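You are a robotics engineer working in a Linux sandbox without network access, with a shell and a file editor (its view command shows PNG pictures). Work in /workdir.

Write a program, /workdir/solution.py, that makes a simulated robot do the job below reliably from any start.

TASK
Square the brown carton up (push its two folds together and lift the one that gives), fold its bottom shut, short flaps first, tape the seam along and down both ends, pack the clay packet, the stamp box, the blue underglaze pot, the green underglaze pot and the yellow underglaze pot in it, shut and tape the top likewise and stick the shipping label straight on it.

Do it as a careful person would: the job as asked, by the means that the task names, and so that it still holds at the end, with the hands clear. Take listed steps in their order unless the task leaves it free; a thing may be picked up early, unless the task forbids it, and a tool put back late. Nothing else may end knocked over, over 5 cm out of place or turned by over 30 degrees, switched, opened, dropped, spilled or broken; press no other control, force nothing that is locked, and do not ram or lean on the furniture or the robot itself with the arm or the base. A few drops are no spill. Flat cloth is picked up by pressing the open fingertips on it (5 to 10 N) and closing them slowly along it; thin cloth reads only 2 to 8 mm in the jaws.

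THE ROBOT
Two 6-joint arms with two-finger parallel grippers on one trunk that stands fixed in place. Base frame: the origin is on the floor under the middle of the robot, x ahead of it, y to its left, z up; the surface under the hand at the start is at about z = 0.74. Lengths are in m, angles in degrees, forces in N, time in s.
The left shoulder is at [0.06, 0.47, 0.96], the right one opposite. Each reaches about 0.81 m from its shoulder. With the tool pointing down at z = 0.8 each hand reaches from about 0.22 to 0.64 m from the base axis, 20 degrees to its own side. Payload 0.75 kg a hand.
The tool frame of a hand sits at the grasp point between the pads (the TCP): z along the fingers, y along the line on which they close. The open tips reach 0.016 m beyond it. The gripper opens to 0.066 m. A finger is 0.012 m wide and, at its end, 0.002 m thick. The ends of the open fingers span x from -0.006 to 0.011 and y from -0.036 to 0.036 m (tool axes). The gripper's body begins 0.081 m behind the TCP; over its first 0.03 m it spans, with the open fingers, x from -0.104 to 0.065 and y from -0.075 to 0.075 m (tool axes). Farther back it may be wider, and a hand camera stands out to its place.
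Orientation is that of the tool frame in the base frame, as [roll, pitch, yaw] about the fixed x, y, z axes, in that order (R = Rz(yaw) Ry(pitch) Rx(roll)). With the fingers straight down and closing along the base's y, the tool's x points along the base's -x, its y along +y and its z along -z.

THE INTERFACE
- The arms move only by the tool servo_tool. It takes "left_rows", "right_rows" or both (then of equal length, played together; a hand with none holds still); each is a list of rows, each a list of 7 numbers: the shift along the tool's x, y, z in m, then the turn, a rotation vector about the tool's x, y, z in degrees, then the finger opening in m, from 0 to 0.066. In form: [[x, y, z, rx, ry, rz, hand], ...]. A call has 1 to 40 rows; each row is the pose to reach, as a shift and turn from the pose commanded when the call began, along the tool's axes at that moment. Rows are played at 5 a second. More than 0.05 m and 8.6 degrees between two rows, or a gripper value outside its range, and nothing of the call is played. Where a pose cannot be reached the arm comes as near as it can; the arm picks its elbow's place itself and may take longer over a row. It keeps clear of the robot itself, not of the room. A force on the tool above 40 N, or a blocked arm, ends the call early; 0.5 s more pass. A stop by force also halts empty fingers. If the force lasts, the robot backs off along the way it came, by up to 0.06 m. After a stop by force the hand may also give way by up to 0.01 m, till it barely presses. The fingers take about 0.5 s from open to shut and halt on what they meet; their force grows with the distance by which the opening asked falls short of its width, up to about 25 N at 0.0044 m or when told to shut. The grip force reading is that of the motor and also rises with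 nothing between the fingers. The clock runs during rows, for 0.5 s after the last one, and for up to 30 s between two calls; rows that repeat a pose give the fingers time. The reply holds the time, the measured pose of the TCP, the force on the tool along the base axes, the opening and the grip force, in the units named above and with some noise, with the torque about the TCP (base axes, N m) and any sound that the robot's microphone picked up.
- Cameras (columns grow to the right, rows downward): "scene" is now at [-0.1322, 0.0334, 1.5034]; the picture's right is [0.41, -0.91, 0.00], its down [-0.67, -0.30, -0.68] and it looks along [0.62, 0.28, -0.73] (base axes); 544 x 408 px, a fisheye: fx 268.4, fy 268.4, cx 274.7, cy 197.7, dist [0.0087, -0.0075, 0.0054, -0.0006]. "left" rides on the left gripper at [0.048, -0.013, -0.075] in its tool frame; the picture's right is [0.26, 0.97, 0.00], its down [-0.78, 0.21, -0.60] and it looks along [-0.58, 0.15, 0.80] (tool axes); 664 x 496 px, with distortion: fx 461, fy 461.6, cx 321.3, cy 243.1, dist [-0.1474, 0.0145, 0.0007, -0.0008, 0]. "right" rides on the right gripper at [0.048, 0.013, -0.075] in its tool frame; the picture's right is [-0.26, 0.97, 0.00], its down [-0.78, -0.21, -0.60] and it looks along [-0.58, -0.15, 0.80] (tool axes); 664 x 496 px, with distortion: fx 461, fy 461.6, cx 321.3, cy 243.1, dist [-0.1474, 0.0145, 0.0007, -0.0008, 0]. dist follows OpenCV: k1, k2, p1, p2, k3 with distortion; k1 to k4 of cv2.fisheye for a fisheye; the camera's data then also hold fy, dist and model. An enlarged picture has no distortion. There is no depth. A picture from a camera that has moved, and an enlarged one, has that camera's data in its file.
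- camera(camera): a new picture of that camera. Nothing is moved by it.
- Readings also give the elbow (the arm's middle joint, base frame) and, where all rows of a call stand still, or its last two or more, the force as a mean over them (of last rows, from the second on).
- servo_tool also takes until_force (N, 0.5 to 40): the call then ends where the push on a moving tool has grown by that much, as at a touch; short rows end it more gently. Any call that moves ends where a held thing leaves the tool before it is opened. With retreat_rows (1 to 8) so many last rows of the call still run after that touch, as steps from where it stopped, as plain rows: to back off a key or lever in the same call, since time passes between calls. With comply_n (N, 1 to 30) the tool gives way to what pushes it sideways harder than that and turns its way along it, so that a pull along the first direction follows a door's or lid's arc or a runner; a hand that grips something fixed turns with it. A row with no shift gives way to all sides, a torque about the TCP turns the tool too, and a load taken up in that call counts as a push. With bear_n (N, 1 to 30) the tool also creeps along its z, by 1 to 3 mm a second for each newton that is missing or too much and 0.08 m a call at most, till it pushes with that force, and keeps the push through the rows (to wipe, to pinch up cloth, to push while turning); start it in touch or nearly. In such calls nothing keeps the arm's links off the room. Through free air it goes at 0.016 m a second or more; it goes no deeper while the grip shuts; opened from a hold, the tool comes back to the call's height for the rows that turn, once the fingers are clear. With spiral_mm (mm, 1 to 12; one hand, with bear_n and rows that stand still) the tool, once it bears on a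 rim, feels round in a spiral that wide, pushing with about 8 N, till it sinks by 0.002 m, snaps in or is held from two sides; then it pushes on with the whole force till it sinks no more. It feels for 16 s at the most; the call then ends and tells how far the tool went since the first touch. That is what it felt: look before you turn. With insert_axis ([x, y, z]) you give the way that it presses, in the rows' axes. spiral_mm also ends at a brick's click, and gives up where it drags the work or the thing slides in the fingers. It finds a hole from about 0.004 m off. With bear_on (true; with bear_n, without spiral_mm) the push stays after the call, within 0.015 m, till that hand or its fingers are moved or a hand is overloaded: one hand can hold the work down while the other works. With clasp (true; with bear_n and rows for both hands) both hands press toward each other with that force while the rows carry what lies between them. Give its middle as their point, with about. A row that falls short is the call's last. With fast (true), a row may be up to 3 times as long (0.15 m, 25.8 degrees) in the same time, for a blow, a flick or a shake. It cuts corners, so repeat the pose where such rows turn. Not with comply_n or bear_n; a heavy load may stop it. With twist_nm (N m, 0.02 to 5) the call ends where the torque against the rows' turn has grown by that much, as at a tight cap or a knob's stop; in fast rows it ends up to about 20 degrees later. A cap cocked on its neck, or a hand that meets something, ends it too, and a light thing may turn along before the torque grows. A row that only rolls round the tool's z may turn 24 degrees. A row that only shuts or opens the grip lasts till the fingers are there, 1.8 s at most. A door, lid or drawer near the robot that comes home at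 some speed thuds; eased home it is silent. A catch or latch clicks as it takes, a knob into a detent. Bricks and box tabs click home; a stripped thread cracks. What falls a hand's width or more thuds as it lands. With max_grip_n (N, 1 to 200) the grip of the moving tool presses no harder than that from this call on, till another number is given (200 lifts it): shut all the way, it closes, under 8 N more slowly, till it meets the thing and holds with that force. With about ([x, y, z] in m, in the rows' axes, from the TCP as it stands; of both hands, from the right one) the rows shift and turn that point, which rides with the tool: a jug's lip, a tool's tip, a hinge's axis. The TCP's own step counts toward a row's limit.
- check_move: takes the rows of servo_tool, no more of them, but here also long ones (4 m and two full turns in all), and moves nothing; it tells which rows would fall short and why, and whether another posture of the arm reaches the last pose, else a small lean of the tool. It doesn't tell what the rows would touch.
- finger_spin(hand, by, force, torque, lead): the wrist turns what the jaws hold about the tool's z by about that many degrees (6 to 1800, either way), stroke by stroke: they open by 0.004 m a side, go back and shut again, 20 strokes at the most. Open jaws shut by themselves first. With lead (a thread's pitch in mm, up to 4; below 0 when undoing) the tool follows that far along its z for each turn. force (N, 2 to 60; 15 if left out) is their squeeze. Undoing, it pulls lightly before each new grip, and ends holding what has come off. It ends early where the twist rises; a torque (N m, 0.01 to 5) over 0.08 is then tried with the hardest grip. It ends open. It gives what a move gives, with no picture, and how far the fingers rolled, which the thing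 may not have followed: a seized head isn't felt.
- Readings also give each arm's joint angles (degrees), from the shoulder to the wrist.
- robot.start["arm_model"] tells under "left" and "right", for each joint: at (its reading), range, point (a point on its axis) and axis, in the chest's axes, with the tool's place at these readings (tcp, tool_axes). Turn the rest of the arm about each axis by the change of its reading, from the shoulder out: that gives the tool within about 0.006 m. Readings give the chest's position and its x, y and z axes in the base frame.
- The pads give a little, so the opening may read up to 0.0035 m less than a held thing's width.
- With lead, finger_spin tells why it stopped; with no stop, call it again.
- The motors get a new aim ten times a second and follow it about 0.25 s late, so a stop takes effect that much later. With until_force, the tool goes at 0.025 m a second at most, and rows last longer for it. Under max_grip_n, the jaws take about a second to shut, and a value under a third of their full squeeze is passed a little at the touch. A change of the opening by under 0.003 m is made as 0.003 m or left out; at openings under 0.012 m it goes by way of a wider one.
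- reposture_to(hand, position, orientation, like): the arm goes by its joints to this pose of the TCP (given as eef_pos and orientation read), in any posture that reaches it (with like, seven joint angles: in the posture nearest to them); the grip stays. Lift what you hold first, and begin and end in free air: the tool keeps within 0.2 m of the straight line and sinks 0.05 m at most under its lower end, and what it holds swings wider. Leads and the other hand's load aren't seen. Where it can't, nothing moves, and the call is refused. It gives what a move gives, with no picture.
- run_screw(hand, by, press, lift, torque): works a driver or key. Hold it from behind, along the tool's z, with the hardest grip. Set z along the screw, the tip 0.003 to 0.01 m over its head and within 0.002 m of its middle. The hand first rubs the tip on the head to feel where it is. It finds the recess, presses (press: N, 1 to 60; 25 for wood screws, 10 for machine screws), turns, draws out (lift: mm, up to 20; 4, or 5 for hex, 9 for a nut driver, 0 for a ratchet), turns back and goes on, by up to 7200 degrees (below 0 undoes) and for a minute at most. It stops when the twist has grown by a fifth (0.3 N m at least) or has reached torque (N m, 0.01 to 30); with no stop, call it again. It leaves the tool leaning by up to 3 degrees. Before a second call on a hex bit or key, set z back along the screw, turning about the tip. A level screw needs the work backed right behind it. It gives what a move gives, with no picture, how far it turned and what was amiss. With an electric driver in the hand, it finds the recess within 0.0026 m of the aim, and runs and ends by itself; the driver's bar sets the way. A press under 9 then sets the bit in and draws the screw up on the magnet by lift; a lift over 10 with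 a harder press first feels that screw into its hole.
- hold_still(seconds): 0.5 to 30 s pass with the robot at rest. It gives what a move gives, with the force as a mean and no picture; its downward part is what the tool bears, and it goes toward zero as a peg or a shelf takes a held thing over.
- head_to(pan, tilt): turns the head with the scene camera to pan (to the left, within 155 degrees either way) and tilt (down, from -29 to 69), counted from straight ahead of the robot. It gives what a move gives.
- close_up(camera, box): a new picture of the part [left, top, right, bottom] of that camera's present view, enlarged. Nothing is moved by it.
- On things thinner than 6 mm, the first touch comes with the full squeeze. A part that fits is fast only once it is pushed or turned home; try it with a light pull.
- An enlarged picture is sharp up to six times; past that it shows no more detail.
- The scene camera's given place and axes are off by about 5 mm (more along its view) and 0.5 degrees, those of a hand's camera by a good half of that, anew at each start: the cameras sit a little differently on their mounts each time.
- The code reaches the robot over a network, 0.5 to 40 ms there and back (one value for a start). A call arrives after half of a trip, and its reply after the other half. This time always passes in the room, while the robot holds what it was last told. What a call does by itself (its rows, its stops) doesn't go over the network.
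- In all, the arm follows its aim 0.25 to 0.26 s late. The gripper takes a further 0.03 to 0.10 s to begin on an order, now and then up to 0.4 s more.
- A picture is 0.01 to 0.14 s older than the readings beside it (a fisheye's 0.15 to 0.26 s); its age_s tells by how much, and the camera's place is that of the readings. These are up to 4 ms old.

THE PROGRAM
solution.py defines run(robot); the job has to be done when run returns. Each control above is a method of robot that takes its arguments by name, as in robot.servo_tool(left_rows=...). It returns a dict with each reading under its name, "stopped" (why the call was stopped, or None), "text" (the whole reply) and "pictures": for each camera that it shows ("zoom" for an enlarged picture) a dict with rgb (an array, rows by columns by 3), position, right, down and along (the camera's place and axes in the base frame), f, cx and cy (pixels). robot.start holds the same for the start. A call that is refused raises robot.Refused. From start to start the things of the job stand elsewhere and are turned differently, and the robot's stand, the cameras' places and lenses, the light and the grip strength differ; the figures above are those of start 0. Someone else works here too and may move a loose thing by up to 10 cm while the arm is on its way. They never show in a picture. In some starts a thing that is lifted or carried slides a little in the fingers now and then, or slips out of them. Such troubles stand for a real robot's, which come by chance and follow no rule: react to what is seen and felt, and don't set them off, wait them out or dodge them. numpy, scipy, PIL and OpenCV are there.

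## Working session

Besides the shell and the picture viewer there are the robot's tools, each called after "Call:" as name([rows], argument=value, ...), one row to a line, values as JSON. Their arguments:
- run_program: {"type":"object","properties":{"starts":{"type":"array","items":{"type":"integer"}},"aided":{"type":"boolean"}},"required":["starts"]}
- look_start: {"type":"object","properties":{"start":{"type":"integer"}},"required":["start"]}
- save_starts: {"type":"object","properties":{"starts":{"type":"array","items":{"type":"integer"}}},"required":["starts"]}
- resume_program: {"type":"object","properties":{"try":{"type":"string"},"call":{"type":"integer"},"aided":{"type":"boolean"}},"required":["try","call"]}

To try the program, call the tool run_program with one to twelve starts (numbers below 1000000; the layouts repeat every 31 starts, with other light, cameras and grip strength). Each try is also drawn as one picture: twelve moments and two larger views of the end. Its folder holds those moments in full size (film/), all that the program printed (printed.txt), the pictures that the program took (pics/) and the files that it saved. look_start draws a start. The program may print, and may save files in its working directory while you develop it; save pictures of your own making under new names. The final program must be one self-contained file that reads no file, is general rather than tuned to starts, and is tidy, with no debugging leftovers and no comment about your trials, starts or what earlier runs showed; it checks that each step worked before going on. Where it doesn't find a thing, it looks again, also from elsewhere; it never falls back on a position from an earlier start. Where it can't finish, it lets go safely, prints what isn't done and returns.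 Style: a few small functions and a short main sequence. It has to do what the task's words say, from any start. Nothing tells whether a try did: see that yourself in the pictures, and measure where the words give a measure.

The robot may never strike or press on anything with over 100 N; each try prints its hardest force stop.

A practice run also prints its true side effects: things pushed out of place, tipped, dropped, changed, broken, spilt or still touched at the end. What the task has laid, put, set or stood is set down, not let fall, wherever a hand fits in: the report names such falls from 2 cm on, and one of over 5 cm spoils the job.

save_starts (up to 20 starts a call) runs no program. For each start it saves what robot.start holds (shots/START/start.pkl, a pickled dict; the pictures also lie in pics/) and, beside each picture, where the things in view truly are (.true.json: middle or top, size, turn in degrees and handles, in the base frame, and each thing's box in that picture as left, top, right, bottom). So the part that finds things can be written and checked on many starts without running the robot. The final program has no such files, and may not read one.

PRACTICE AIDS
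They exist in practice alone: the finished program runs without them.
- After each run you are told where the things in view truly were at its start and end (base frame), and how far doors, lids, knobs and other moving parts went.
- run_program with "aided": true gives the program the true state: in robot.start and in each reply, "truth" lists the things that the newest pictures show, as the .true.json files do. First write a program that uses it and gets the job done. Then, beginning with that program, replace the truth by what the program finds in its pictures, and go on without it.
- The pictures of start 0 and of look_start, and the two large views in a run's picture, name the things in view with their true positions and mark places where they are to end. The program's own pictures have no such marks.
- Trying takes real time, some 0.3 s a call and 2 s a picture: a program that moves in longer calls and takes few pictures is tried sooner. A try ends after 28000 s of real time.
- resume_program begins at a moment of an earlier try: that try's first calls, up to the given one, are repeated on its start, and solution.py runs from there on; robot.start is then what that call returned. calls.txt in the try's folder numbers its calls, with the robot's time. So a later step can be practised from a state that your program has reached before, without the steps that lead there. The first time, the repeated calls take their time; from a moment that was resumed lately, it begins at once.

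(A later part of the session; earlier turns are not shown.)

View /workdir/tmp/m.png

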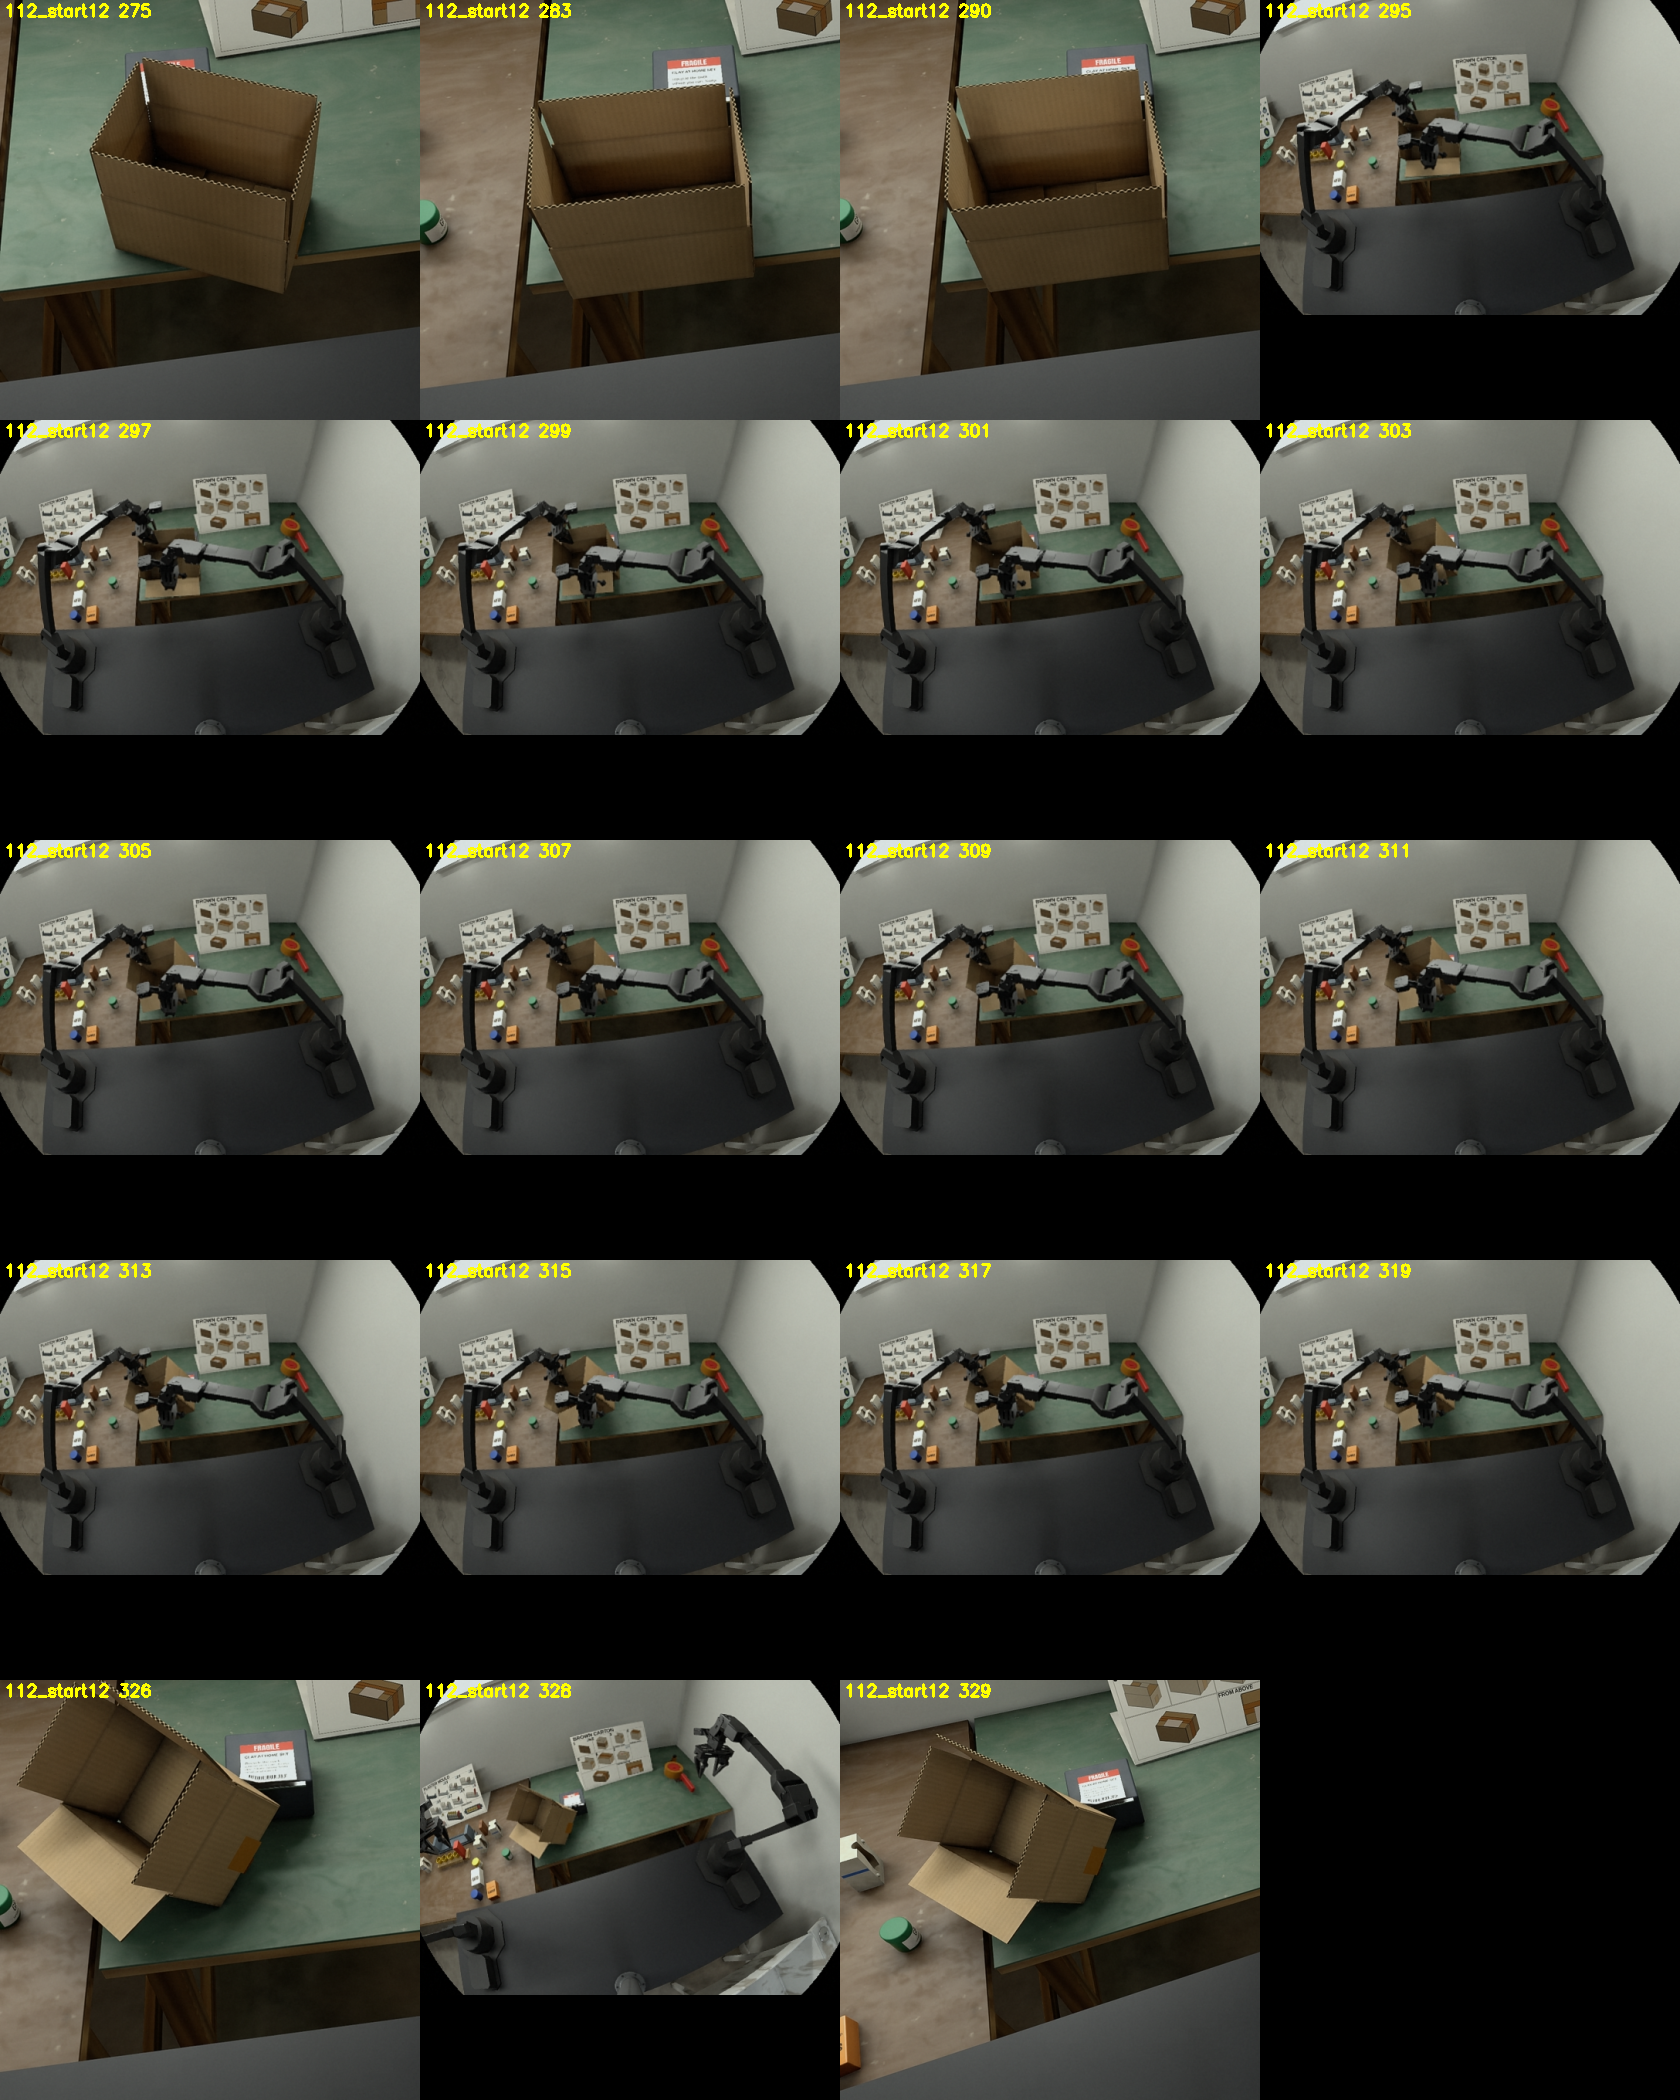

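```bash
cd /workdir && ls dev && cat dev/p0_base.py
```

```text
all.py
b.sh
dbg.py
e1.py
e10.py
e11.py
e12.py
e13.py
e14.py
e15.py
e16.py
e17.py
e18.py
e19.py
e2.py
e20.py
e21.py
e22.py
e23.py
e24.py
e25.py
e26.py
e3.py
e4.py
e5.py
e6.py
e7.py
e8.py
e9.py
f.sh
fm.py
full.py
gunlib.py
k.sh
l.sh
lib.py
m.py
mock.py
mockx.py
old
p0_base.py
p1_sight.py
p2_flat.py
p2_moves.py
p3_flaps.py
p4_tape.py
p5_items.py
p6_label.py
s.py
t.sh
x10.py
x10_ok.py
from collections import namedtuple
from contextlib import suppress
from functools import partial
from itertools import chain, product

import cv2
import numpy as np
from scipy.optimize import least_squares
from scipy.spatial.transform import Rotation

TABLE = 0.74
X, Y, Z = np.eye(3)
ZERO = np.zeros(3)


class Failure(Exception):
    """A step did not work."""


class Astray(Failure):
    """The tape gun has left its way."""


class Dropped(Failure):
    """What a hand carried has slipped out of it."""


# ---------------------------------------------------------------- geometry

def vec(*values):
    return np.array(values, float)


def norm(v):
    return float(np.linalg.norm(v))


def unit(v):
    return np.asarray(v, float) / norm(v)


def cos(degrees):
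    return np.cos(np.radians(degrees))


def sin(degrees):
    return np.sin(np.radians(degrees))


def wrap(degrees, period=360):
    return (degrees + period / 2) % period - period / 2


def heading(degrees):
    return X * cos(degrees) + Y * sin(degrees)


def azimuth(v):
    return float(np.degrees(np.arctan2(v[1], v[0])))


def level(p, z=0.0):
    return vec(p[0], p[1], z)


def turned(rotvec):
    return Rotation.from_rotvec(rotvec, degrees=True).as_matrix()


def rot(axis, degrees):
    return turned(unit(axis) * degrees)


def rotvec(R):
    return Rotation.from_matrix(R).as_rotvec(degrees=True)


def frame(z, y=None, x=None):
    """Tool axes with the fingers along z, and y or x as near as can be to the one given."""
    z = unit(z)
    y = unit(np.cross(z, x) if y is None else y - np.dot(y, z) * z)
    return np.column_stack([np.cross(y, z), y, z])


def sloped(direction, degrees):
    """A level direction, tipped down."""
    return direction * cos(degrees) - Z * sin(degrees)


DOWN = frame(-Z, Y)


# ---------------------------------------------------------------- arms

UPPER_ARM, FOREARM, HAND, BEND = 0.3058, 0.3, 0.1997, 11.27
TIP, OPEN, REACH = 0.016, 0.066, 0.58
JOINT_RANGE = np.array([[-172, 172], [-100, 68], [5, 175], [-172, 172], [-102, 124], [-172, 172]])
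STIFFNESS = vec(75, 230, 160, 100, 170, 12)
FRICTION = vec(0.25, 0.5, 0.38, 0.14, 0.12, 0.38)
SAG = vec(0, 0.4, 0.1, 0, 0, 0)

# A waypoint: place, axes, opening, and the force that the hand is to exert. None keeps what was.
Way = namedtuple('Way', 'p R grip push', defaults=(None,) * 4)


class Arm:
    """The readings, the aim and the kinematics of one arm."""

    def __init__(self, side, reply):
        self.side, self.sign = side, 1 if side == 'left' else -1
        self.shoulder = vec(0.06, 0.47 * self.sign, 0.96)
        self.hold(0, ZERO, ZERO)
        self.read(reply)
        self.aim_here(min(self.width, OPEN))

    def read(self, reply):
        key = self.side + '_'
        if key + 'eef_pos' in reply:
            self.p = np.array(reply[key + 'eef_pos'])
            self.R = Rotation.from_euler('xyz', reply[key + 'orientation'], degrees=True).as_matrix()
            self.force = np.array(reply[key + 'contact_force'])
            self.width = reply[key + 'width']
            self.q = np.array(reply[key + 'joint angles'])[[0, 1, 3, 4, 5, 6]]

    def hold(self, weight, middle, lever):
        """The weight in the hand, its middle and the point that pushes (tool axes)."""
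        self.weight, self.middle, self.lever = weight, middle, lever

    def aim_here(self, grip):
        self.goal = Way(self.p, self.R, grip, ZERO)
        self.command = (self.p, self.R)
        self.goal_q, self.slack = self.q, np.zeros(6)

    def chain(self, q):
        """The tool's place and axes, the joints' axes and a point on each."""
        base = rot(Z, -self.sign * q[0])
        elbow = self.shoulder + base @ rot(Y, q[1] + BEND) @ Z * UPPER_ARM
        fore = base @ rot(Y, q[1] + q[2])
        wrist = elbow + fore @ Z * FOREARM
        roll = fore @ rot(Z, -self.sign * q[3])
        R = roll @ rot(Y, q[4]) @ rot(Z, -self.sign * q[5])
        axes = [-self.sign * Z, base @ Y, base @ Y, -self.sign * fore @ Z, roll @ Y, -self.sign * R @ Z]
        return wrist + R @ Z * HAND, R, np.array(axes), np.array([self.shoulder] * 2 + [elbow] + [wrist] * 3)

    def solve(self, p, R, near=None):
        """Joint angles for a pose (those nearest to near, else with the wrist bent down), or None."""
        w = p - R @ Z * HAND - self.shoulder
        d = norm(w)
        if not 0.1 < d < UPPER_ARM + FOREARM - 0.003:
            return None
        lean = np.degrees(np.arctan2(norm(w[:2]), w[2]))
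        upper = lean - np.degrees(np.arccos((UPPER_ARM ** 2 + d * d - FOREARM ** 2) / (2 * UPPER_ARM * d))) - BEND
        fore = lean + np.degrees(np.arccos((FOREARM ** 2 + d * d - UPPER_ARM ** 2) / (2 * FOREARM * d)))
        M = (rot(Z, azimuth(w)) @ rot(Y, fore)).T @ R
        found = []
        for s in (1, -1):
            q = vec(-self.sign * azimuth(w), upper, fore - upper, -self.sign * azimuth(s * M[:, 2]),
                    s * np.degrees(np.arccos(np.clip(M[2, 2], -1, 1))), -self.sign * azimuth(s * M[2] * (-1, 1, 1)))
            if np.all((q > JOINT_RANGE[:, 0]) & (q < JOINT_RANGE[:, 1])):
                found.append(q)
        return min(found, key=lambda q: q[4] < 0 if near is None else norm(q - near), default=None)

    def compensate(self, way):
        """The pose to command so that the soft joints come to rest at way and exert its push."""
        q = self.solve(way.p, way.R, self.goal_q)
        if q is None:
            return way.p, way.R
        self.slack = np.clip(self.slack + (q - self.goal_q) * 4, -FRICTION, FRICTION)
        self.goal_q = q
        _, _, axes, points = self.chain(q)
        torque = sum(np.sum(axes * np.cross(way.p + way.R @ at - points, force), axis=1)
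                     for at, force in ((self.lever, way.push), (self.middle, Z * self.weight)))
        return self.chain(q + self.slack - SAG + np.degrees(torque / STIFFNESS))[:2]

    def trim(self, gain=0.8):
        """Take what the free arm misses its goal by as an offset of the command."""
        p, R = self.command
        self.command = (p + gain * (self.p - self.goal.p), turned(gain * rotvec(self.R @ self.goal.R.T)) @ R)

    def tip(self):
        return self.p + self.R @ Z * TIP

    def reaches(self, way):
        """Whether the arm gets there at ease, with its wrist bent down."""
        if not 0.2 < norm(way.p - way.R @ Z * HAND - self.shoulder) < 0.594:
            return False
        q = self.solve(way.p, way.R)
        return q is not None and q[1] < 66.5 and 15 < q[4] < 118 and abs(q[5]) < 150

    def touch(self, point, R, grip=None, push=None):
        """The waypoint with the fingertips at point; the hand leans from R as far as its reach needs."""
        axis = np.cross(R @ Z, point - self.shoulder)
        for lean in range(45):
            leant = rot(axis, lean) @ R
            wrist = point - leant @ Z * (HAND + TIP) - self.shoulder
            if norm(wrist) < REACH + min(0, 0.15 * (wrist[2] + 0.03)):
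                break
        return Way(point - leant @ Z * TIP, leant, grip, push)


def between(a, b, t):
    return Way(a.p + (b.p - a.p) * t, turned(rotvec(b.R @ a.R.T) * t) @ a.R, b.grip, a.push + (b.push - a.push) * t)


def at_tip(point, R, grip=None, push=None, across=0.0):
    """The waypoint that puts the fingertips (or the point across from their middle) at point."""
    return Way(point - R @ vec(0, across, TIP), R, grip, push)


class Robot:
    """Both arms and the cameras."""

    def __init__(self, api):
        self.api = api
        self.left, self.right = Arm('left', api.start), Arm('right', api.start)
        self.arms = (self.left, self.right)
        self.scene, self.correction, self.heard = None, None, []

    def call(self, name, **arguments):
        reply = getattr(self.api, name)(**arguments)
        for arm in self.arms:
            arm.read(reply)
        self.heard += [sound for line in reply['text'].splitlines() if line.startswith('heard:') for sound in line[6:].replace(',', ' ').split()]
        return reply

    def move(self, paths, speed=0.08, turn=30, **options):
        """Play {arm: waypoints} together, waypoint by waypoint. False if the arms were stopped."""
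        paths = {arm: [path] if isinstance(path, Way) else list(path) for arm, path in paths.items()}
        steps, last = [], {arm: arm.goal for arm in paths}
        for i in range(max(map(len, paths.values()))):
            ends = {arm: Way(*(old if new is None else new for new, old in zip(path[min(i, len(path) - 1)], last[arm])))
                    for arm, path in paths.items()}
            seconds = max(max(norm(ends[a].p - last[a].p) / speed, norm(rotvec(ends[a].R @ last[a].R.T)) / turn,
                              norm(ends[a].push - last[a].push) / 15) for a in paths)
            count = max(1, int(np.ceil(seconds * 5 - 1e-6)))
            steps += [{a: between(last[a], ends[a], (k + 1) / count) for a in paths} for k in range(count)]
            last = ends
        while steps:
            part, steps = steps[:32], steps[32:]
            stopped = self.play(part, options)
            if stopped and 'held thing' not in stopped:
                return False
            if stopped and any(arm.weight and arm.side in stopped for arm in paths):
                raise Dropped('a thing slipped out of the hand')
            if stopped:
                misses = [sum(norm(step[arm].p - arm.p) + norm(step[arm].R - arm.R) / 10 for arm in paths) for step in part]
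                steps = part[np.argmin(misses) + 1:] + steps
        return True

    def play(self, steps, options):
        tracks = {arm: [(*arm.compensate(step[arm]), step[arm].grip) for step in steps] for arm in steps[0]}
        gap = max(max(norm(t[0][0] - a.command[0]) / 0.045, norm(rotvec(t[0][1] @ a.command[1].T)) / 8)
                  for a, t in tracks.items())
        rows = {}
        for arm, track in tracks.items():
            p0, R0 = arm.command
            first = [(*between(Way(p0, R0, 0, ZERO), Way(*track[0][:2], 0, ZERO), k / np.ceil(gap))[:2], track[0][2])
                     for k in range(1, int(np.ceil(gap)))]
            rows[arm.side + '_rows'] = [[*map(float, R0.T @ (p - p0)), *map(float, rotvec(R0.T @ R)), float(grip)]
                                        for p, R, grip in first + track]
        reply = self.call('servo_tool', **rows, **options)
        for arm, track in tracks.items():
            arm.goal, arm.command = steps[-1][arm], track[-1][:2]
            if reply['stopped']:
                arm.aim_here(arm.goal.grip)
            elif abs(arm.q[3] - arm.goal_q[3]) > 120:
                arm.goal_q = arm.q
        return reply['stopped']

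    def fly(self, paths, speed=0.17, turn=36):
        """A move through free air."""
        if not self.move(paths, speed, turn):
            raise Failure('an arm met something on its way')
        for arm in paths:
            arm.trim()

    def swing(self, goals, speed=0.17, near=None):
        """Go to {arm: waypoint} by the joints."""
        goals = {arm: arm.touch(way.p + way.R @ Z * TIP, *way[1:]) if arm.solve(way.p, way.R) is None else way for arm, way in goals.items()}
        ends = {arm: arm.solve(way.p, way.R, near) for arm, way in goals.items()}
        if any(q is None for q in ends.values()):
            raise Failure('a pose is out of reach')
        poses = {arm: [arm.chain(arm.goal_q + (q - arm.goal_q) * t)[:2] for t in np.linspace(0, 1, 201)]
                 for arm, q in ends.items()}
        pace = np.max([[max(norm(b[0] - a[0]) / speed, norm(rotvec(b[1] @ a[1].T)) / 36) for a, b in zip(ps, ps[1:])]
                       for ps in poses.values()], axis=0).cumsum()
        marks = np.searchsorted(pace, np.linspace(0, pace[-1], int(pace[-1] * 5.5) + 2)[1:] - 1e-9) + 1
        self.fly({arm: [Way(*ps[k], goals[arm].grip, goals[arm].push) for k in marks] for arm, ps in poses.items()},
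                 speed * 1.1, 39)

    def look(self, pan=-8, tilt=52):
        """Turn the head, and check its camera on the base plate."""
        self.call('head_to', pan=pan, tilt=tilt)
        picture = self.call('camera', camera='scene')['pictures']['scene']
        self.correction = calibration(picture)
        self.scene = corrected(picture, *self.correction)

    def picture(self, arm):
        return corrected(self.call('camera', camera=arm.side)['pictures'][arm.side], gains=self.correction[2])

    def zoom(self, point, radius):
        """An enlarged picture from the head's camera of what lies within radius of point."""
        u, v = project(self.scene, point)[0]
        half = radius / norm(point - self.scene['position']) * self.scene['f']
        height, width = self.scene['rgb'].shape[:2]
        box = [max(0, u - half), max(0, v - half), min(width - 1, u + half), min(height - 1, v + half)]
        return corrected(self.call('close_up', camera='scene', box=[int(b) for b in box])['pictures']['zoom'], *self.correction)

    def rest(self, *arms):
        """Take these arms up and out of the way."""
        goals = {arm: Way(vec(0.3, 0.47 * arm.sign, 1.08), DOWN, OPEN, ZERO) for arm in arms}
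        if all(norm(arm.goal.p - way.p) < 0.001 for arm, way in goals.items()):
            return
        low = [arm for arm in arms if arm.goal.p[2] < 1.0]
        if low:
            self.fly({arm: arm.touch(level(arm.tip(), min(1.02, arm.p[2] + 0.12)), arm.goal.R, None, ZERO) for arm in low})
        self.swing(goals)

    def find(self, name, finder, point, radius, free=()):
        """What finder makes of a picture round point; failing that, with the free arms away and the head turned."""
        for attempt in range(3):
            if attempt:
                if free:
                    self.rest(*free)
                self.look(-8 + 12 * (-1) ** attempt, 52 + 2 * attempt)
            found = finder(self.zoom(point, radius + 0.05 * attempt))
            if found:
                return found
        raise Failure(f'the {name} is not to be seen')


# ---------------------------------------------------------------- cameras

def lens(picture):
    matrix = np.array([[picture['f'], 0, picture['cx']], [0, picture.get('fy', picture['f']), picture['cy']], [0, 0, 1]])
    axes = np.array([picture['right'], picture['down'], picture['along']], float)
    return matrix, np.array(picture.get('dist', np.zeros(5)), float), axes


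def project(picture, points):
    matrix, dist, axes = lens(picture)
    q = (np.reshape(points, (-1, 3)) - picture['position']) @ axes.T
    flat = q[:, :2] / np.maximum(q[:, 2:], 1e-3)
    if picture.get('model') == 'fisheye':
        return cv2.fisheye.distortPoints(flat[:, None], matrix, dist)[:, 0]
    r2 = np.minimum(np.sum(flat ** 2, axis=1, keepdims=True), 2)
    return flat * (1 + dist[0] * r2 + dist[1] * r2 ** 2) * matrix.diagonal()[:2] + matrix[:2, 2]


def rays(picture, pixels):
    matrix, dist, axes = lens(picture)
    undistort = cv2.fisheye.undistortPoints if picture.get('model') == 'fisheye' else cv2.undistortPoints
    flat = undistort(np.array(pixels, float).reshape(-1, 1, 2), matrix, dist)[:, 0]
    return flat @ axes[:2] + axes[2]


def on_level(picture, pixels, z):
    d = rays(picture, pixels)
    return picture['position'] + d * ((z - picture['position'][2]) / d[:, 2:])
```

```bash
cd /workdir && cat dev/p2_flat.py dev/p3_flaps.py
```

```text
# ---------------------------------------------------------------- the lying carton

def together(steps):
    return {arm: [step[arm] for step in steps] for arm in steps[0]}


def on_flat(flat, spot):
    return level(flat.p + rot(Z, flat.yaw) @ spot, FLAT.points[0, 2])


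def slide_flat(bot, flat, goal, spots):
    """Press the fingertips on {arm: spot of the carton} and slide it to goal."""
    shift, turn = goal.p - flat.p, goal.yaw - flat.yaw

    def way(arm, share, force, rise):
        at, midway = (on_flat(Place(flat.p + (shift + np.clip(shift / 2, -0.008, 0.008)) * k, flat.yaw + turn * k), spots[arm]) for k in (share, 0.5))
        R = rot(Z, turn * (share - 0.5)) @ frame(-Z, x=level(arm.shoulder - midway))
        return arm.touch(at + Z * rise, R, 0.04 / len(spots), -Z * force)

    def ways(share, force, rise=0.0):
        return {arm: way(arm, share, force, rise) for arm in spots}

    bot.swing(ways(0, 0, 0.14))
    bot.fly(ways(0, 0, 0.025))
    bot.move(together([ways(share, 8) for share in np.linspace(0, 1, 9)]), 0.07)
    bot.fly(together([ways(1, 0), ways(1, 0, 0.14)]))


def pressing_spots(bench, goal):
    """A spot at each end of the flat carton; where that is too far, its middle for the right hand."""
    def effort(arm, spot):
        points = [on_flat(at, spot) for at in (bench.flat, goal)]
        return max(norm((p - arm.shoulder)[:2]) + (p[0] < bench.near + 0.02) for p in points)

    spots = {arm: min((vec(-x * arm.sign, y, 0) for x, y in product((0.14, 0.1), (-0.08, 0, 0.08))), key=partial(effort, arm))
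             for arm in bench.bot.arms}
    return spots if max(effort(*choice) for choice in spots.items()) < 0.67 else {bench.bot.right: ZERO}


def bring_flat_in(bot, bench):
    """Slide the flat carton to where both hands reach its folds, clear of the feeder and the tape gun."""
    x = max(bench.near + 0.035, np.clip(bench.label.p[0] - 0.225, 0.33, max(0.38, bench.near + 0.07)))
    hub, handle = (bench.gun.p + rot(Z, bench.gun.yaw) @ part for part in (HUB, HANDLE))
    goal = Place(vec(x, max(-0.13, hub[1] + 0.34, handle[1] + 0.29), TABLE), -90)
    for _ in range(5):
        bot.rest(*bot.arms)
        flat = bench.see_flat()
        log(bot.n, 'flat', mm(flat.p - goal.p), round(flat.yaw))
        if abs(flat.p - goal.p)[0] < 0.01 and abs(flat.p - goal.p)[1] < 0.025 and abs(flat.yaw - goal.yaw) < 7:
            return
        slide_flat(bot, flat, goal, pressing_spots(bench, goal))
    raise Failure('the flat carton cannot be slid into place')


class Folds:
    """The poses of both hands on the lying carton: the left one stops the left fold, the right one takes the right fold round."""

    def __init__(self, bot, tube):
        self.left, self.right, self.u = bot.left, bot.right, heading(tube.yaw)
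        self.stop, self.foot = tube.p - self.u * 0.113 + Z * 0.002, tube.p + self.u * LENGTH / 2 + Z * BOARD

    def wall(self, angle, radius=WIDTH):
        return (self.u * cos(angle) + Z * sin(angle)) * radius

    def side_by_side(self, angle, push):
        R = frame(sloped(-self.u, 54), x=-Z)
        return at_tip(self.foot + self.wall(angle) + R @ X * 0.006, R, 0.05, push)

    def astride(self, angle, push):
        """The fold in the jaws, which open as it does."""
        slope, opening = np.interp(angle, (84, 100, 135), (42, 56, 68)), np.interp(angle, (42, 60, 88, 100), (0.03, 0.04, 0.056, OPEN))
        R, steep = frame(sloped(-self.u, slope), x=np.cross(self.u, Z)), max(angle, slope)
        depth = opening * cos(slope) / sin(steep) - BOARD / np.tan(np.radians(steep / 2))
        tip = self.foot + self.wall(angle) - self.wall(steep, depth) + self.wall(steep - 90, BOARD)
        return at_tip(tip, R, opening, push, across=-opening / 2 * np.sign(R[2, 1]))

    def ways(self, hold, angle, force=0, down=0, out=0, up=0):
        along = unit(self.u * LENGTH + self.wall(angle))
        R = frame(sloped(self.u, np.interp(angle, (11, 43, 85), (65, 58, 43))), x=np.cross(self.u, Z))
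        ways = {self.left: at_tip(self.stop, R, 0, self.u * force - Z * min(3, max(down, force / 6))), self.right: hold(angle, -along * force - Z * down)}
        return {arm: way._replace(p=way.p - self.u * out * arm.sign + Z * up) for arm, way in ways.items()}

    def felt(self, direction):
        """Take over from the hands where the flat carton's folds are in that direction."""
        missed = [direction * ((arm.p - way.p) @ direction) for arm, way in self.ways(self.side_by_side, 2).items()]
        self.stop, self.foot = self.stop + missed[0], self.foot + missed[1]


def lift_fold(bot, folds):
    """Push the folds together, with the fingertips on the table, and lift the right one."""
    ways = partial(folds.ways, folds.side_by_side)
    bot.swing(ways(2, out=0.03, up=0.12))
    bot.fly(ways(2, out=0.025, up=0.025), 0.1)
    bot.move(ways(2, 0, 3, out=0.025, up=-0.002), 0.04)
    folds.felt(Z)
    bot.move(ways(2, 7, 2), 0.04)
    folds.felt(folds.u)
    bot.move(ways(2, 18, 2), 0.04)
    bot.move(together([ways(*pose) for pose in ((7, 18), (13, 16), (25, 11), (45, 7), (62, 5), (82, 4))]), 0.05)
    bot.call('hold_still', seconds=2)
    bot.fly(together([ways(60, out=0.04, up=0.01), ways(60, out=0.07, up=0.13)]), 0.1)


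def overfold(bot, folds, start, seconds):
    """Take the lifted fold and press the carton over as far as it goes, so that it springs back to square."""
    left, right = bot.arms
    ways = partial(folds.ways, folds.astride)

    def wide(pose):
        return {left: pose[left], right: pose[right]._replace(grip=OPEN)}

    bot.swing(wide(ways(start, out=0.04, up=0.13)))
    bot.fly(wide(ways(start, out=0.035, up=0.02)), 0.1)
    bot.move(together([{left: ways(start, out=0.015)[left], right: wide(ways(start))[right]}] + [ways(start, force) for force in (0, 1, 2, 3)]), 0.04)
    bot.move(together([ways(angle, 4, np.interp(angle, (84, 96), (0, 7))) for angle in (*np.linspace(start, 60, 4), 70, 80, 88, 96)]), 0.05)
    bot.angles()
    bot.move({left: ways(96, out=0.05)[left], right: folds.astride(99, -folds.u * 2 - Z * 9)}, 0.08)
    bot.move({left: ways(96, out=0.15, up=0.1)[left], right: [folds.astride(angle, -folds.u * 2 - Z * down) for angle, down in ((101, 8), (110, 5), (122, 3), (135, 3))]}, 0.08)
    bot.move({right: Way(push=-Z * 14)})
    bot.call('hold_still', seconds=seconds)
    bot.move({right: [folds.astride(angle, -Z * down) for angle, down in ((133, 3), (120, 2), (108, 2), (98, 1))]
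              + [wide(ways(98, out=0.02 + gap, up=gap))[right] for gap in (0.015, 0.08)]}, 0.07)


def open_carton(bot, bench):
    """Lift the fold, and fold the carton over till it stays square by itself."""
    for _ in range(8):
        if not bench.tube or bench.tube.angle < 18:
            bring_flat_in(bot, bench)
            bench.tube = Tube(bench.flat.p - heading(bench.flat.yaw) * (WIDTH / 2 + 0.01), bench.flat.yaw, 33)
            lift_fold(bot, Folds(bot, bench.tube))
            bench.see_tube(vec(0.003, 0.008, 2, 1.5))
        else:
            overfold(bot, Folds(bot, bench.tube), bench.tube.angle, 5)
            bench.tube = bench.tube._replace(p=bench.tube.p + heading(bench.tube.yaw) * 0.01, angle=91)
            if bench.see_tube(vec(0.005, 0.008, 2, 3)).angle > 82:
                return
    raise Failure('the carton does not open')


def stand_up(bot, bench):
    """Pinch the upper bottom flap, draw the carton nearer and tip it over its far end, so that it stands bottom up."""
    right, tube, depth = bot.right, bench.tube, WIDTH + 0.005
    ahead, across = heading(tube.yaw + 90), heading(tube.yaw)

    def way(edge, tilt, slope, grip=0, out=ZERO):
        hinge = edge - sloped(ahead, tilt) * 0.187 + sloped(ahead, tilt - 90) * depth
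        return Way(hinge - sloped(ahead, slope) * 0.05 + out, frame(sloped(ahead, slope), x=across), grip)

    start = tube.p + ahead * 0.131 + across * WIDTH * cos(tube.angle)
    end = start - ahead * (start[0] + depth / 2 - bench.station(0).top[0] - 0.01)
    before = way(start, 0, 25, OPEN, -sloped(ahead, 25) * 0.06 - Z * 0.035)
    bot.swing({right: before._replace(p=before.p + Z * 0.1)})
    bot.fly({right: before}, 0.1)
    bot.move({right: [way(start, 0, 25, grip, -Z * down) for grip, down in ((OPEN, 0.018), (0.04, 0.01), (0.02, 0), (0, 0), (0, 0), (0, 0), (0, 0))]}, 0.05)
    clear_of_plate = start - ahead * max(0, start[0] - PLATE[0, 0] - 0.26)
    bot.move({right: [way(start, 15, 40), way(clear_of_plate, 28, 52), way(end, 30, 53)]})
    bot.angles()
    bot.move({right: [way(end, tilt, slope, 0, -Z * down) for tilt, slope, down in
                      ((37, 55, 0.007), (45, 57, 0.009), (60, 59, 0.009), (75, 60, 0.006), (90, 60, 0))]})
    bot.move({right: [Way(grip=0.04), Way()]})
    bot.fly({right: right.touch(right.goal.p - right.goal.R @ Z * 0.07, right.goal.R)})
    bench.box = box_at(level(end + ahead * depth / 2, BOTTOM_UP), tube.yaw + 180)


# ---------------------------------------------------------------- the flaps

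# The angles at which the far and the near flap stand while the carton is packed.
LAID_OUT = (-62, -13)


def hook(arm, hinge, way, angle, radius, R, opening, force, gap):
    """The jaws astride a flap that is bent toward way by angle, the hind fingertip gap behind its middle."""
    behind = Z * sin(angle) - way * cos(angle)
    ahead = R[:, 1] * np.sign(R[:, 1] @ way)
    tip = hinge + (Z * cos(angle) + way * sin(angle)) * radius + behind * gap
    return arm.touch(tip + ahead * opening / 2, R, opening, -behind * force)


def on_short_flaps(bot, box, angle, radius, slope, opening, force=0, gap=0.004):
    hinge = box.top - Z * 0.004 + box.s * 0.008
    return {arm: hook(arm, hinge + box.t * arm.sign * LENGTH / 2, -box.t * arm.sign, angle, radius,
                      rot(box.t, -6) @ frame(sloped(-box.t * arm.sign, slope), x=-box.s), opening, force, gap)
            for arm in bot.arms}


def astride_long_flap(arm, box, angle, radius, roll, opening, gap=0.0, force=0):
    """The left hand on the far flap or the right one on the near flap, which is bent outward by angle."""
    R = rot(np.cross(Z, box.s), roll * arm.sign) @ frame(sloped(-box.t * arm.sign, 73 - 7 * arm.sign), x=box.t * arm.sign)
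    return hook(arm, box.top + box.s * arm.sign * WIDTH / 2 + box.t * 0.05, box.s * arm.sign, angle, radius, R, opening, force, gap)


def outside_long_flap(arm, box, angle, radius, force=0):
    """The left hand's shut fingers on the far flap; the right hand faces the near one, its fingers side by side."""
    along, behind = (Z * cos(a) - box.s * arm.sign * sin(a) for a in (angle, angle - 90))
    if arm.sign > 0:
        R, opening = rot(np.cross(Z, box.s), np.interp(angle, (-10, 40), (25, 0))) @ frame(sloped(-box.t, 63), x=box.t), 0
    else:
        R, opening = frame(sloped(box.s, np.interp(angle, (-70, -15), (76, 56))), x=-Z), 0.06
    return arm.touch(box.top + box.t * 0.005 + box.s * arm.sign * WIDTH / 2 + along * radius + behind * 0.006, R, opening, -behind * force)


def bear(bot, ways, forces):
    """Go to ways(forces), adding to each hand's force for as long as its soft arm lags. The forces that it took."""
    for _ in range(4):
        goals = ways(*forces)
        bot.move(goals, 0.05)
        lags = np.array([(goals[arm].p - arm.p) @ unit(goals[arm].push) if arm in goals else 0 for arm in bot.arms])
        bot.snap(); bot.st(bot.bench.box, ii(forces) + ' ' + mm(lags))
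        forces = np.clip(forces + np.clip(lags * 200, -3, 3), 1, 15)
        if lags.max() < 0.009:
            break
    return forces


def spread_long_flaps(bot, box):
    """Pinch both long flaps and bend them a little outward, so that the short ones pass between them."""
    def ways(*poses):
        return {arm: [astride_long_flap(arm, box, *pose) for pose in poses] for arm in bot.arms}

    bot.swing({arm: astride_long_flap(arm, box, 0, 0.125, 0, 0.06, 0.03) for arm in bot.arms})
    bot.fly(ways((0, 0.042, 0, 0.06, 0.03)), 0.1)
    bot.move(ways(*[(0, 0.042, 0, opening, opening / 2) for opening in (0.04, 0.025, 0.012, 0, 0, 0)],
                  *[(angle, 0.042, angle, 0) for angle in (12, 24, 36, 36, 36)]), 0.06)
    bot.fly(ways((18, 0.042, 18, 0), (16, 0.042, 16, 0.03, 0.015), (16, 0.042, 16, 0.06, 0.03), (12, 0.125, 12, 0.06, 0.03)), 0.1)


def lay_far_flap_out(bot, box):
    """The right hand holds the carton by the root of the near flap, while the left one presses the far flap flat."""
    left, right = bot.arms
    far, near = (partial(astride_long_flap, arm, box) for arm in bot.arms)
    start, lean = -box.flaps[::2]

    def pressing(angle, force, _=0):
        backing = near(lean, 0.016, lean, 0)._replace(push=-box.s * force * cos(angle) - Z * 5)
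        return {left: far(angle, 0.053, 0, 0.048, 0, force), right: backing}

    bot.swing({left: far(0, 0.125, 0, 0.06, 0.015), right: near(lean, 0.125, lean, 0.05, 0.025)})
    bot.fly({left: far(start, 0.053, 0, 0.06, 0.018), right: near(lean, 0.016, lean, 0.05, 0.025)}, 0.1)
    bot.move({left: far(start, 0.053, 0, 0.048, 0.004), right: [near(lean, 0.016, lean, opening, opening / 2) for opening in (0.03, 0.015, 0, 0, 0)]}, 0.06)
    forces = vec(7, 0)
    for angle in (36, 54, 72, 88, 104):
        forces = bear(bot, partial(pressing, angle), forces)
    bot.call('hold_still', seconds=5)
    bot.move({left: [far(80, 0.054, 0, 0.05, 0.006, 3), far(52, 0.056, 0, 0.05, 0.018)], right: Way(push=ZERO)}, 0.1)
    bot.move({right: [near(lean, 0.016, lean, opening, opening / 2) for opening in (0.02, 0.05, 0.05)]})
    bot.fly({left: far(30, 0.125, 0, 0.05, 0.018), right: near(lean, 0.125, lean, 0.05, 0.025)}, 0.1)


def fold_short_flaps(bot, box):
    """Fold both short flaps far into the carton and hold them till they spring back no farther than level."""
    bot.swing(on_short_flaps(bot, box, 0, 0.125, 75, 0.06, gap=0.032))
    bot.fly(on_short_flaps(bot, box, 0, 0.052, 75, 0.06, gap=0.032))
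    bot.move(together([on_short_flaps(bot, box, *pose) for pose in
                       ((0, 0.054, 72, 0.046, 0, 0.018), (0, 0.054, 70, 0.046, 1), (30, 0.054, 64, 0.046, 2), (55, 0.054, 60, 0.046, 2),
                        (75, 0.052, 60, 0.044, 2), (92, 0.046, 64, 0.02, 3), (120, 0.04, 76, 0.014, 3), (145, 0.038, 86, 0.014, 4), (170, 0.038, 94, 0.014, 6))]), 0.06)
    bot.call('hold_still', seconds=8)
    bot.angles(); bot.zoom(box.top, .25)
    bot.move(together([on_short_flaps(bot, box, angle, radius, slope, 0.014, 0, 0.012) for angle, radius, slope in
                       ((140, 0.038, 86), (105, 0.035, 76), (40, 0.06, 72), (10, 0.125, 72))]))


def fold_long_flaps(bot, box):
    """Get under both long flaps from outside. The left hand backs the carton at the far flap's hinge while the near flap is shut."""
    left, right = bot.arms
    far, near = (partial(outside_long_flap, arm, box) for arm in bot.arms)
    under_far, under_near = np.minimum(box.flaps[::2], 0) - 25
    back = partial(far, -10, 0.02 if box.flaps[0] < 15 else -0.008)
    outside = {left: far(min(under_far, -60), 0.104), right: near(min(under_near, -60), 0.104)}
    bot.swing({arm: way._replace(p=level(way.p, box.top[2] + 0.125)) for arm, way in outside.items()})
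    bot.fly(outside, 0.1)
    bot.move({left: [far(under_far, 0.06), far(-15, 0.056, 1), back(1)], right: [near(under_near, 0.06), near(-15, 0.057, 1)]}, 0.06)
    forces = vec(7, 6)
    for angle in (12, 38):
        forces = bear(bot, lambda backing, force: {left: back(backing), right: near(angle, 0.057, force)}, forces)
    bot.move({left: [back(forces[0] * 0.6), back(0), far(-15, 0.056)], right: [near(62, 0.053, 5), near(92, 0.046, 11)]}, 0.05)
    forces = vec(6, 0)
    for angle in (10, 35, 60):
        forces = bear(bot, lambda force, _: {left: far(angle, 0.057, force)}, forces)
    bot.move({left: far(92, 0.052, 9)}, 0.05)
    bot.snap(); bot.st(box)
    bot.call('hold_still', seconds=6)
    bot.move({left: [far(75, 0.05), far(35, 0.055), far(0, 0.12)]})


def hold_long_flaps(bot, box):
    """The left hand comes down astride the seam and holds both flaps shut."""
    left = bot.left
    R = frame(sloped(-box.t, 56), x=box.t)
    ways = [hook(left, box.top + box.s * WIDTH / 2 + box.t * 0.08, -box.s, angle, radius, R, 0.048, force, gap)
            for angle, radius, force, gap in ((20, 0.11, 0, 0.01), (40, 0.056, 0, 0.01), (65, 0.052, 1, 0.004), (90, 0.051, 5, 0.004), (90, 0.051, 11, 0.004))]
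    bot.fly({left: ways[0]})
    bot.fly({left: ways[1]}, 0.08)
    bot.move({left: ways[2:]}, 0.05)


def flare(bot, bench):
    """Take the open carton to where the left hand reaches into it, and bend its flaps out of the way."""
    goal = bench.packing_place()
    bring_to(bot, bench, goal, 0)
    spread_long_flaps(bot, bench.box)
    box = bench.see_box(-13, 0)
    for _ in range(3):
        lay_far_flap_out(bot, box)
        box = bench.see_box(LAID_OUT, 0)
        if box.flaps[0] < -48:
            break
    else:
        raise Failure('the far flap does not stay open')
    pinch_short_flaps(bot, bot.arms, box, 0)
    carry(bot, box, goal, 0)
    bend_short_flaps(bot, goal, 0, 85)
    bot.call('hold_still', seconds=5)
    bend_short_flaps(bot, goal, 85, 50)
    let_go_of_short_flaps(bot, [bot.left], goal, 50)
    bench.box = goal


def bring_back(bot, bench):
    """Raise the short flaps again and take the full carton to the station."""
    box, goal = bench.see_box(LAID_OUT, -50), bench.station(TOP_UP)
    pinch_short_flaps(bot, bot.arms, box, 50)
    bend_short_flaps(bot, box, 50, 0)
    carry(bot, box, goal, 0, 2)
    let_go_of_short_flaps(bot, bot.arms, goal, 0)
    bench.box = goal
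    bring_to(bot, bench, goal, LAID_OUT, -12)


def shut_short_flaps(bot, bench):
    for _ in range(3):
        fold_short_flaps(bot, bench.box)
        if min(bench.see_box(bench.box.flaps[::2], 92).flaps[1::2]) > 78:
            return
    raise Failure('the short flaps do not stay down')


def shut_long_flaps(bot, bench):
    """Fold the long flaps, which the left hand goes on holding."""
    right = bot.right
    for _ in range(4):
        if min(bench.box.flaps[::2]) > 70:
            hold_long_flaps(bot, bench.box)
        else:
            fold_long_flaps(bot, bench.box)
            box = bench.see_box((55, 90), 90, free=())
            if box.flaps[0] > 25 and box.flaps[2] > 72 and (right.tip() - box.top) @ box.s > -0.055 and right.tip()[2] < box.top[2] + 0.025:
                hold_long_flaps(bot, box)
            bot.fly({right: [Way(push=ZERO), Way(right.goal.p + Z * 0.02), Way(right.goal.p - box.s * 0.12 + Z * 0.1)]})
        if bot.left.goal.push[2] < -5 and min(bench.see_box(90, 90, free=[right]).flaps[::2]) > 76:
            return
        bench.see_box(np.minimum(bench.box.flaps[::2], 50), 92)
    raise Failure('the long flaps do not shut')
```

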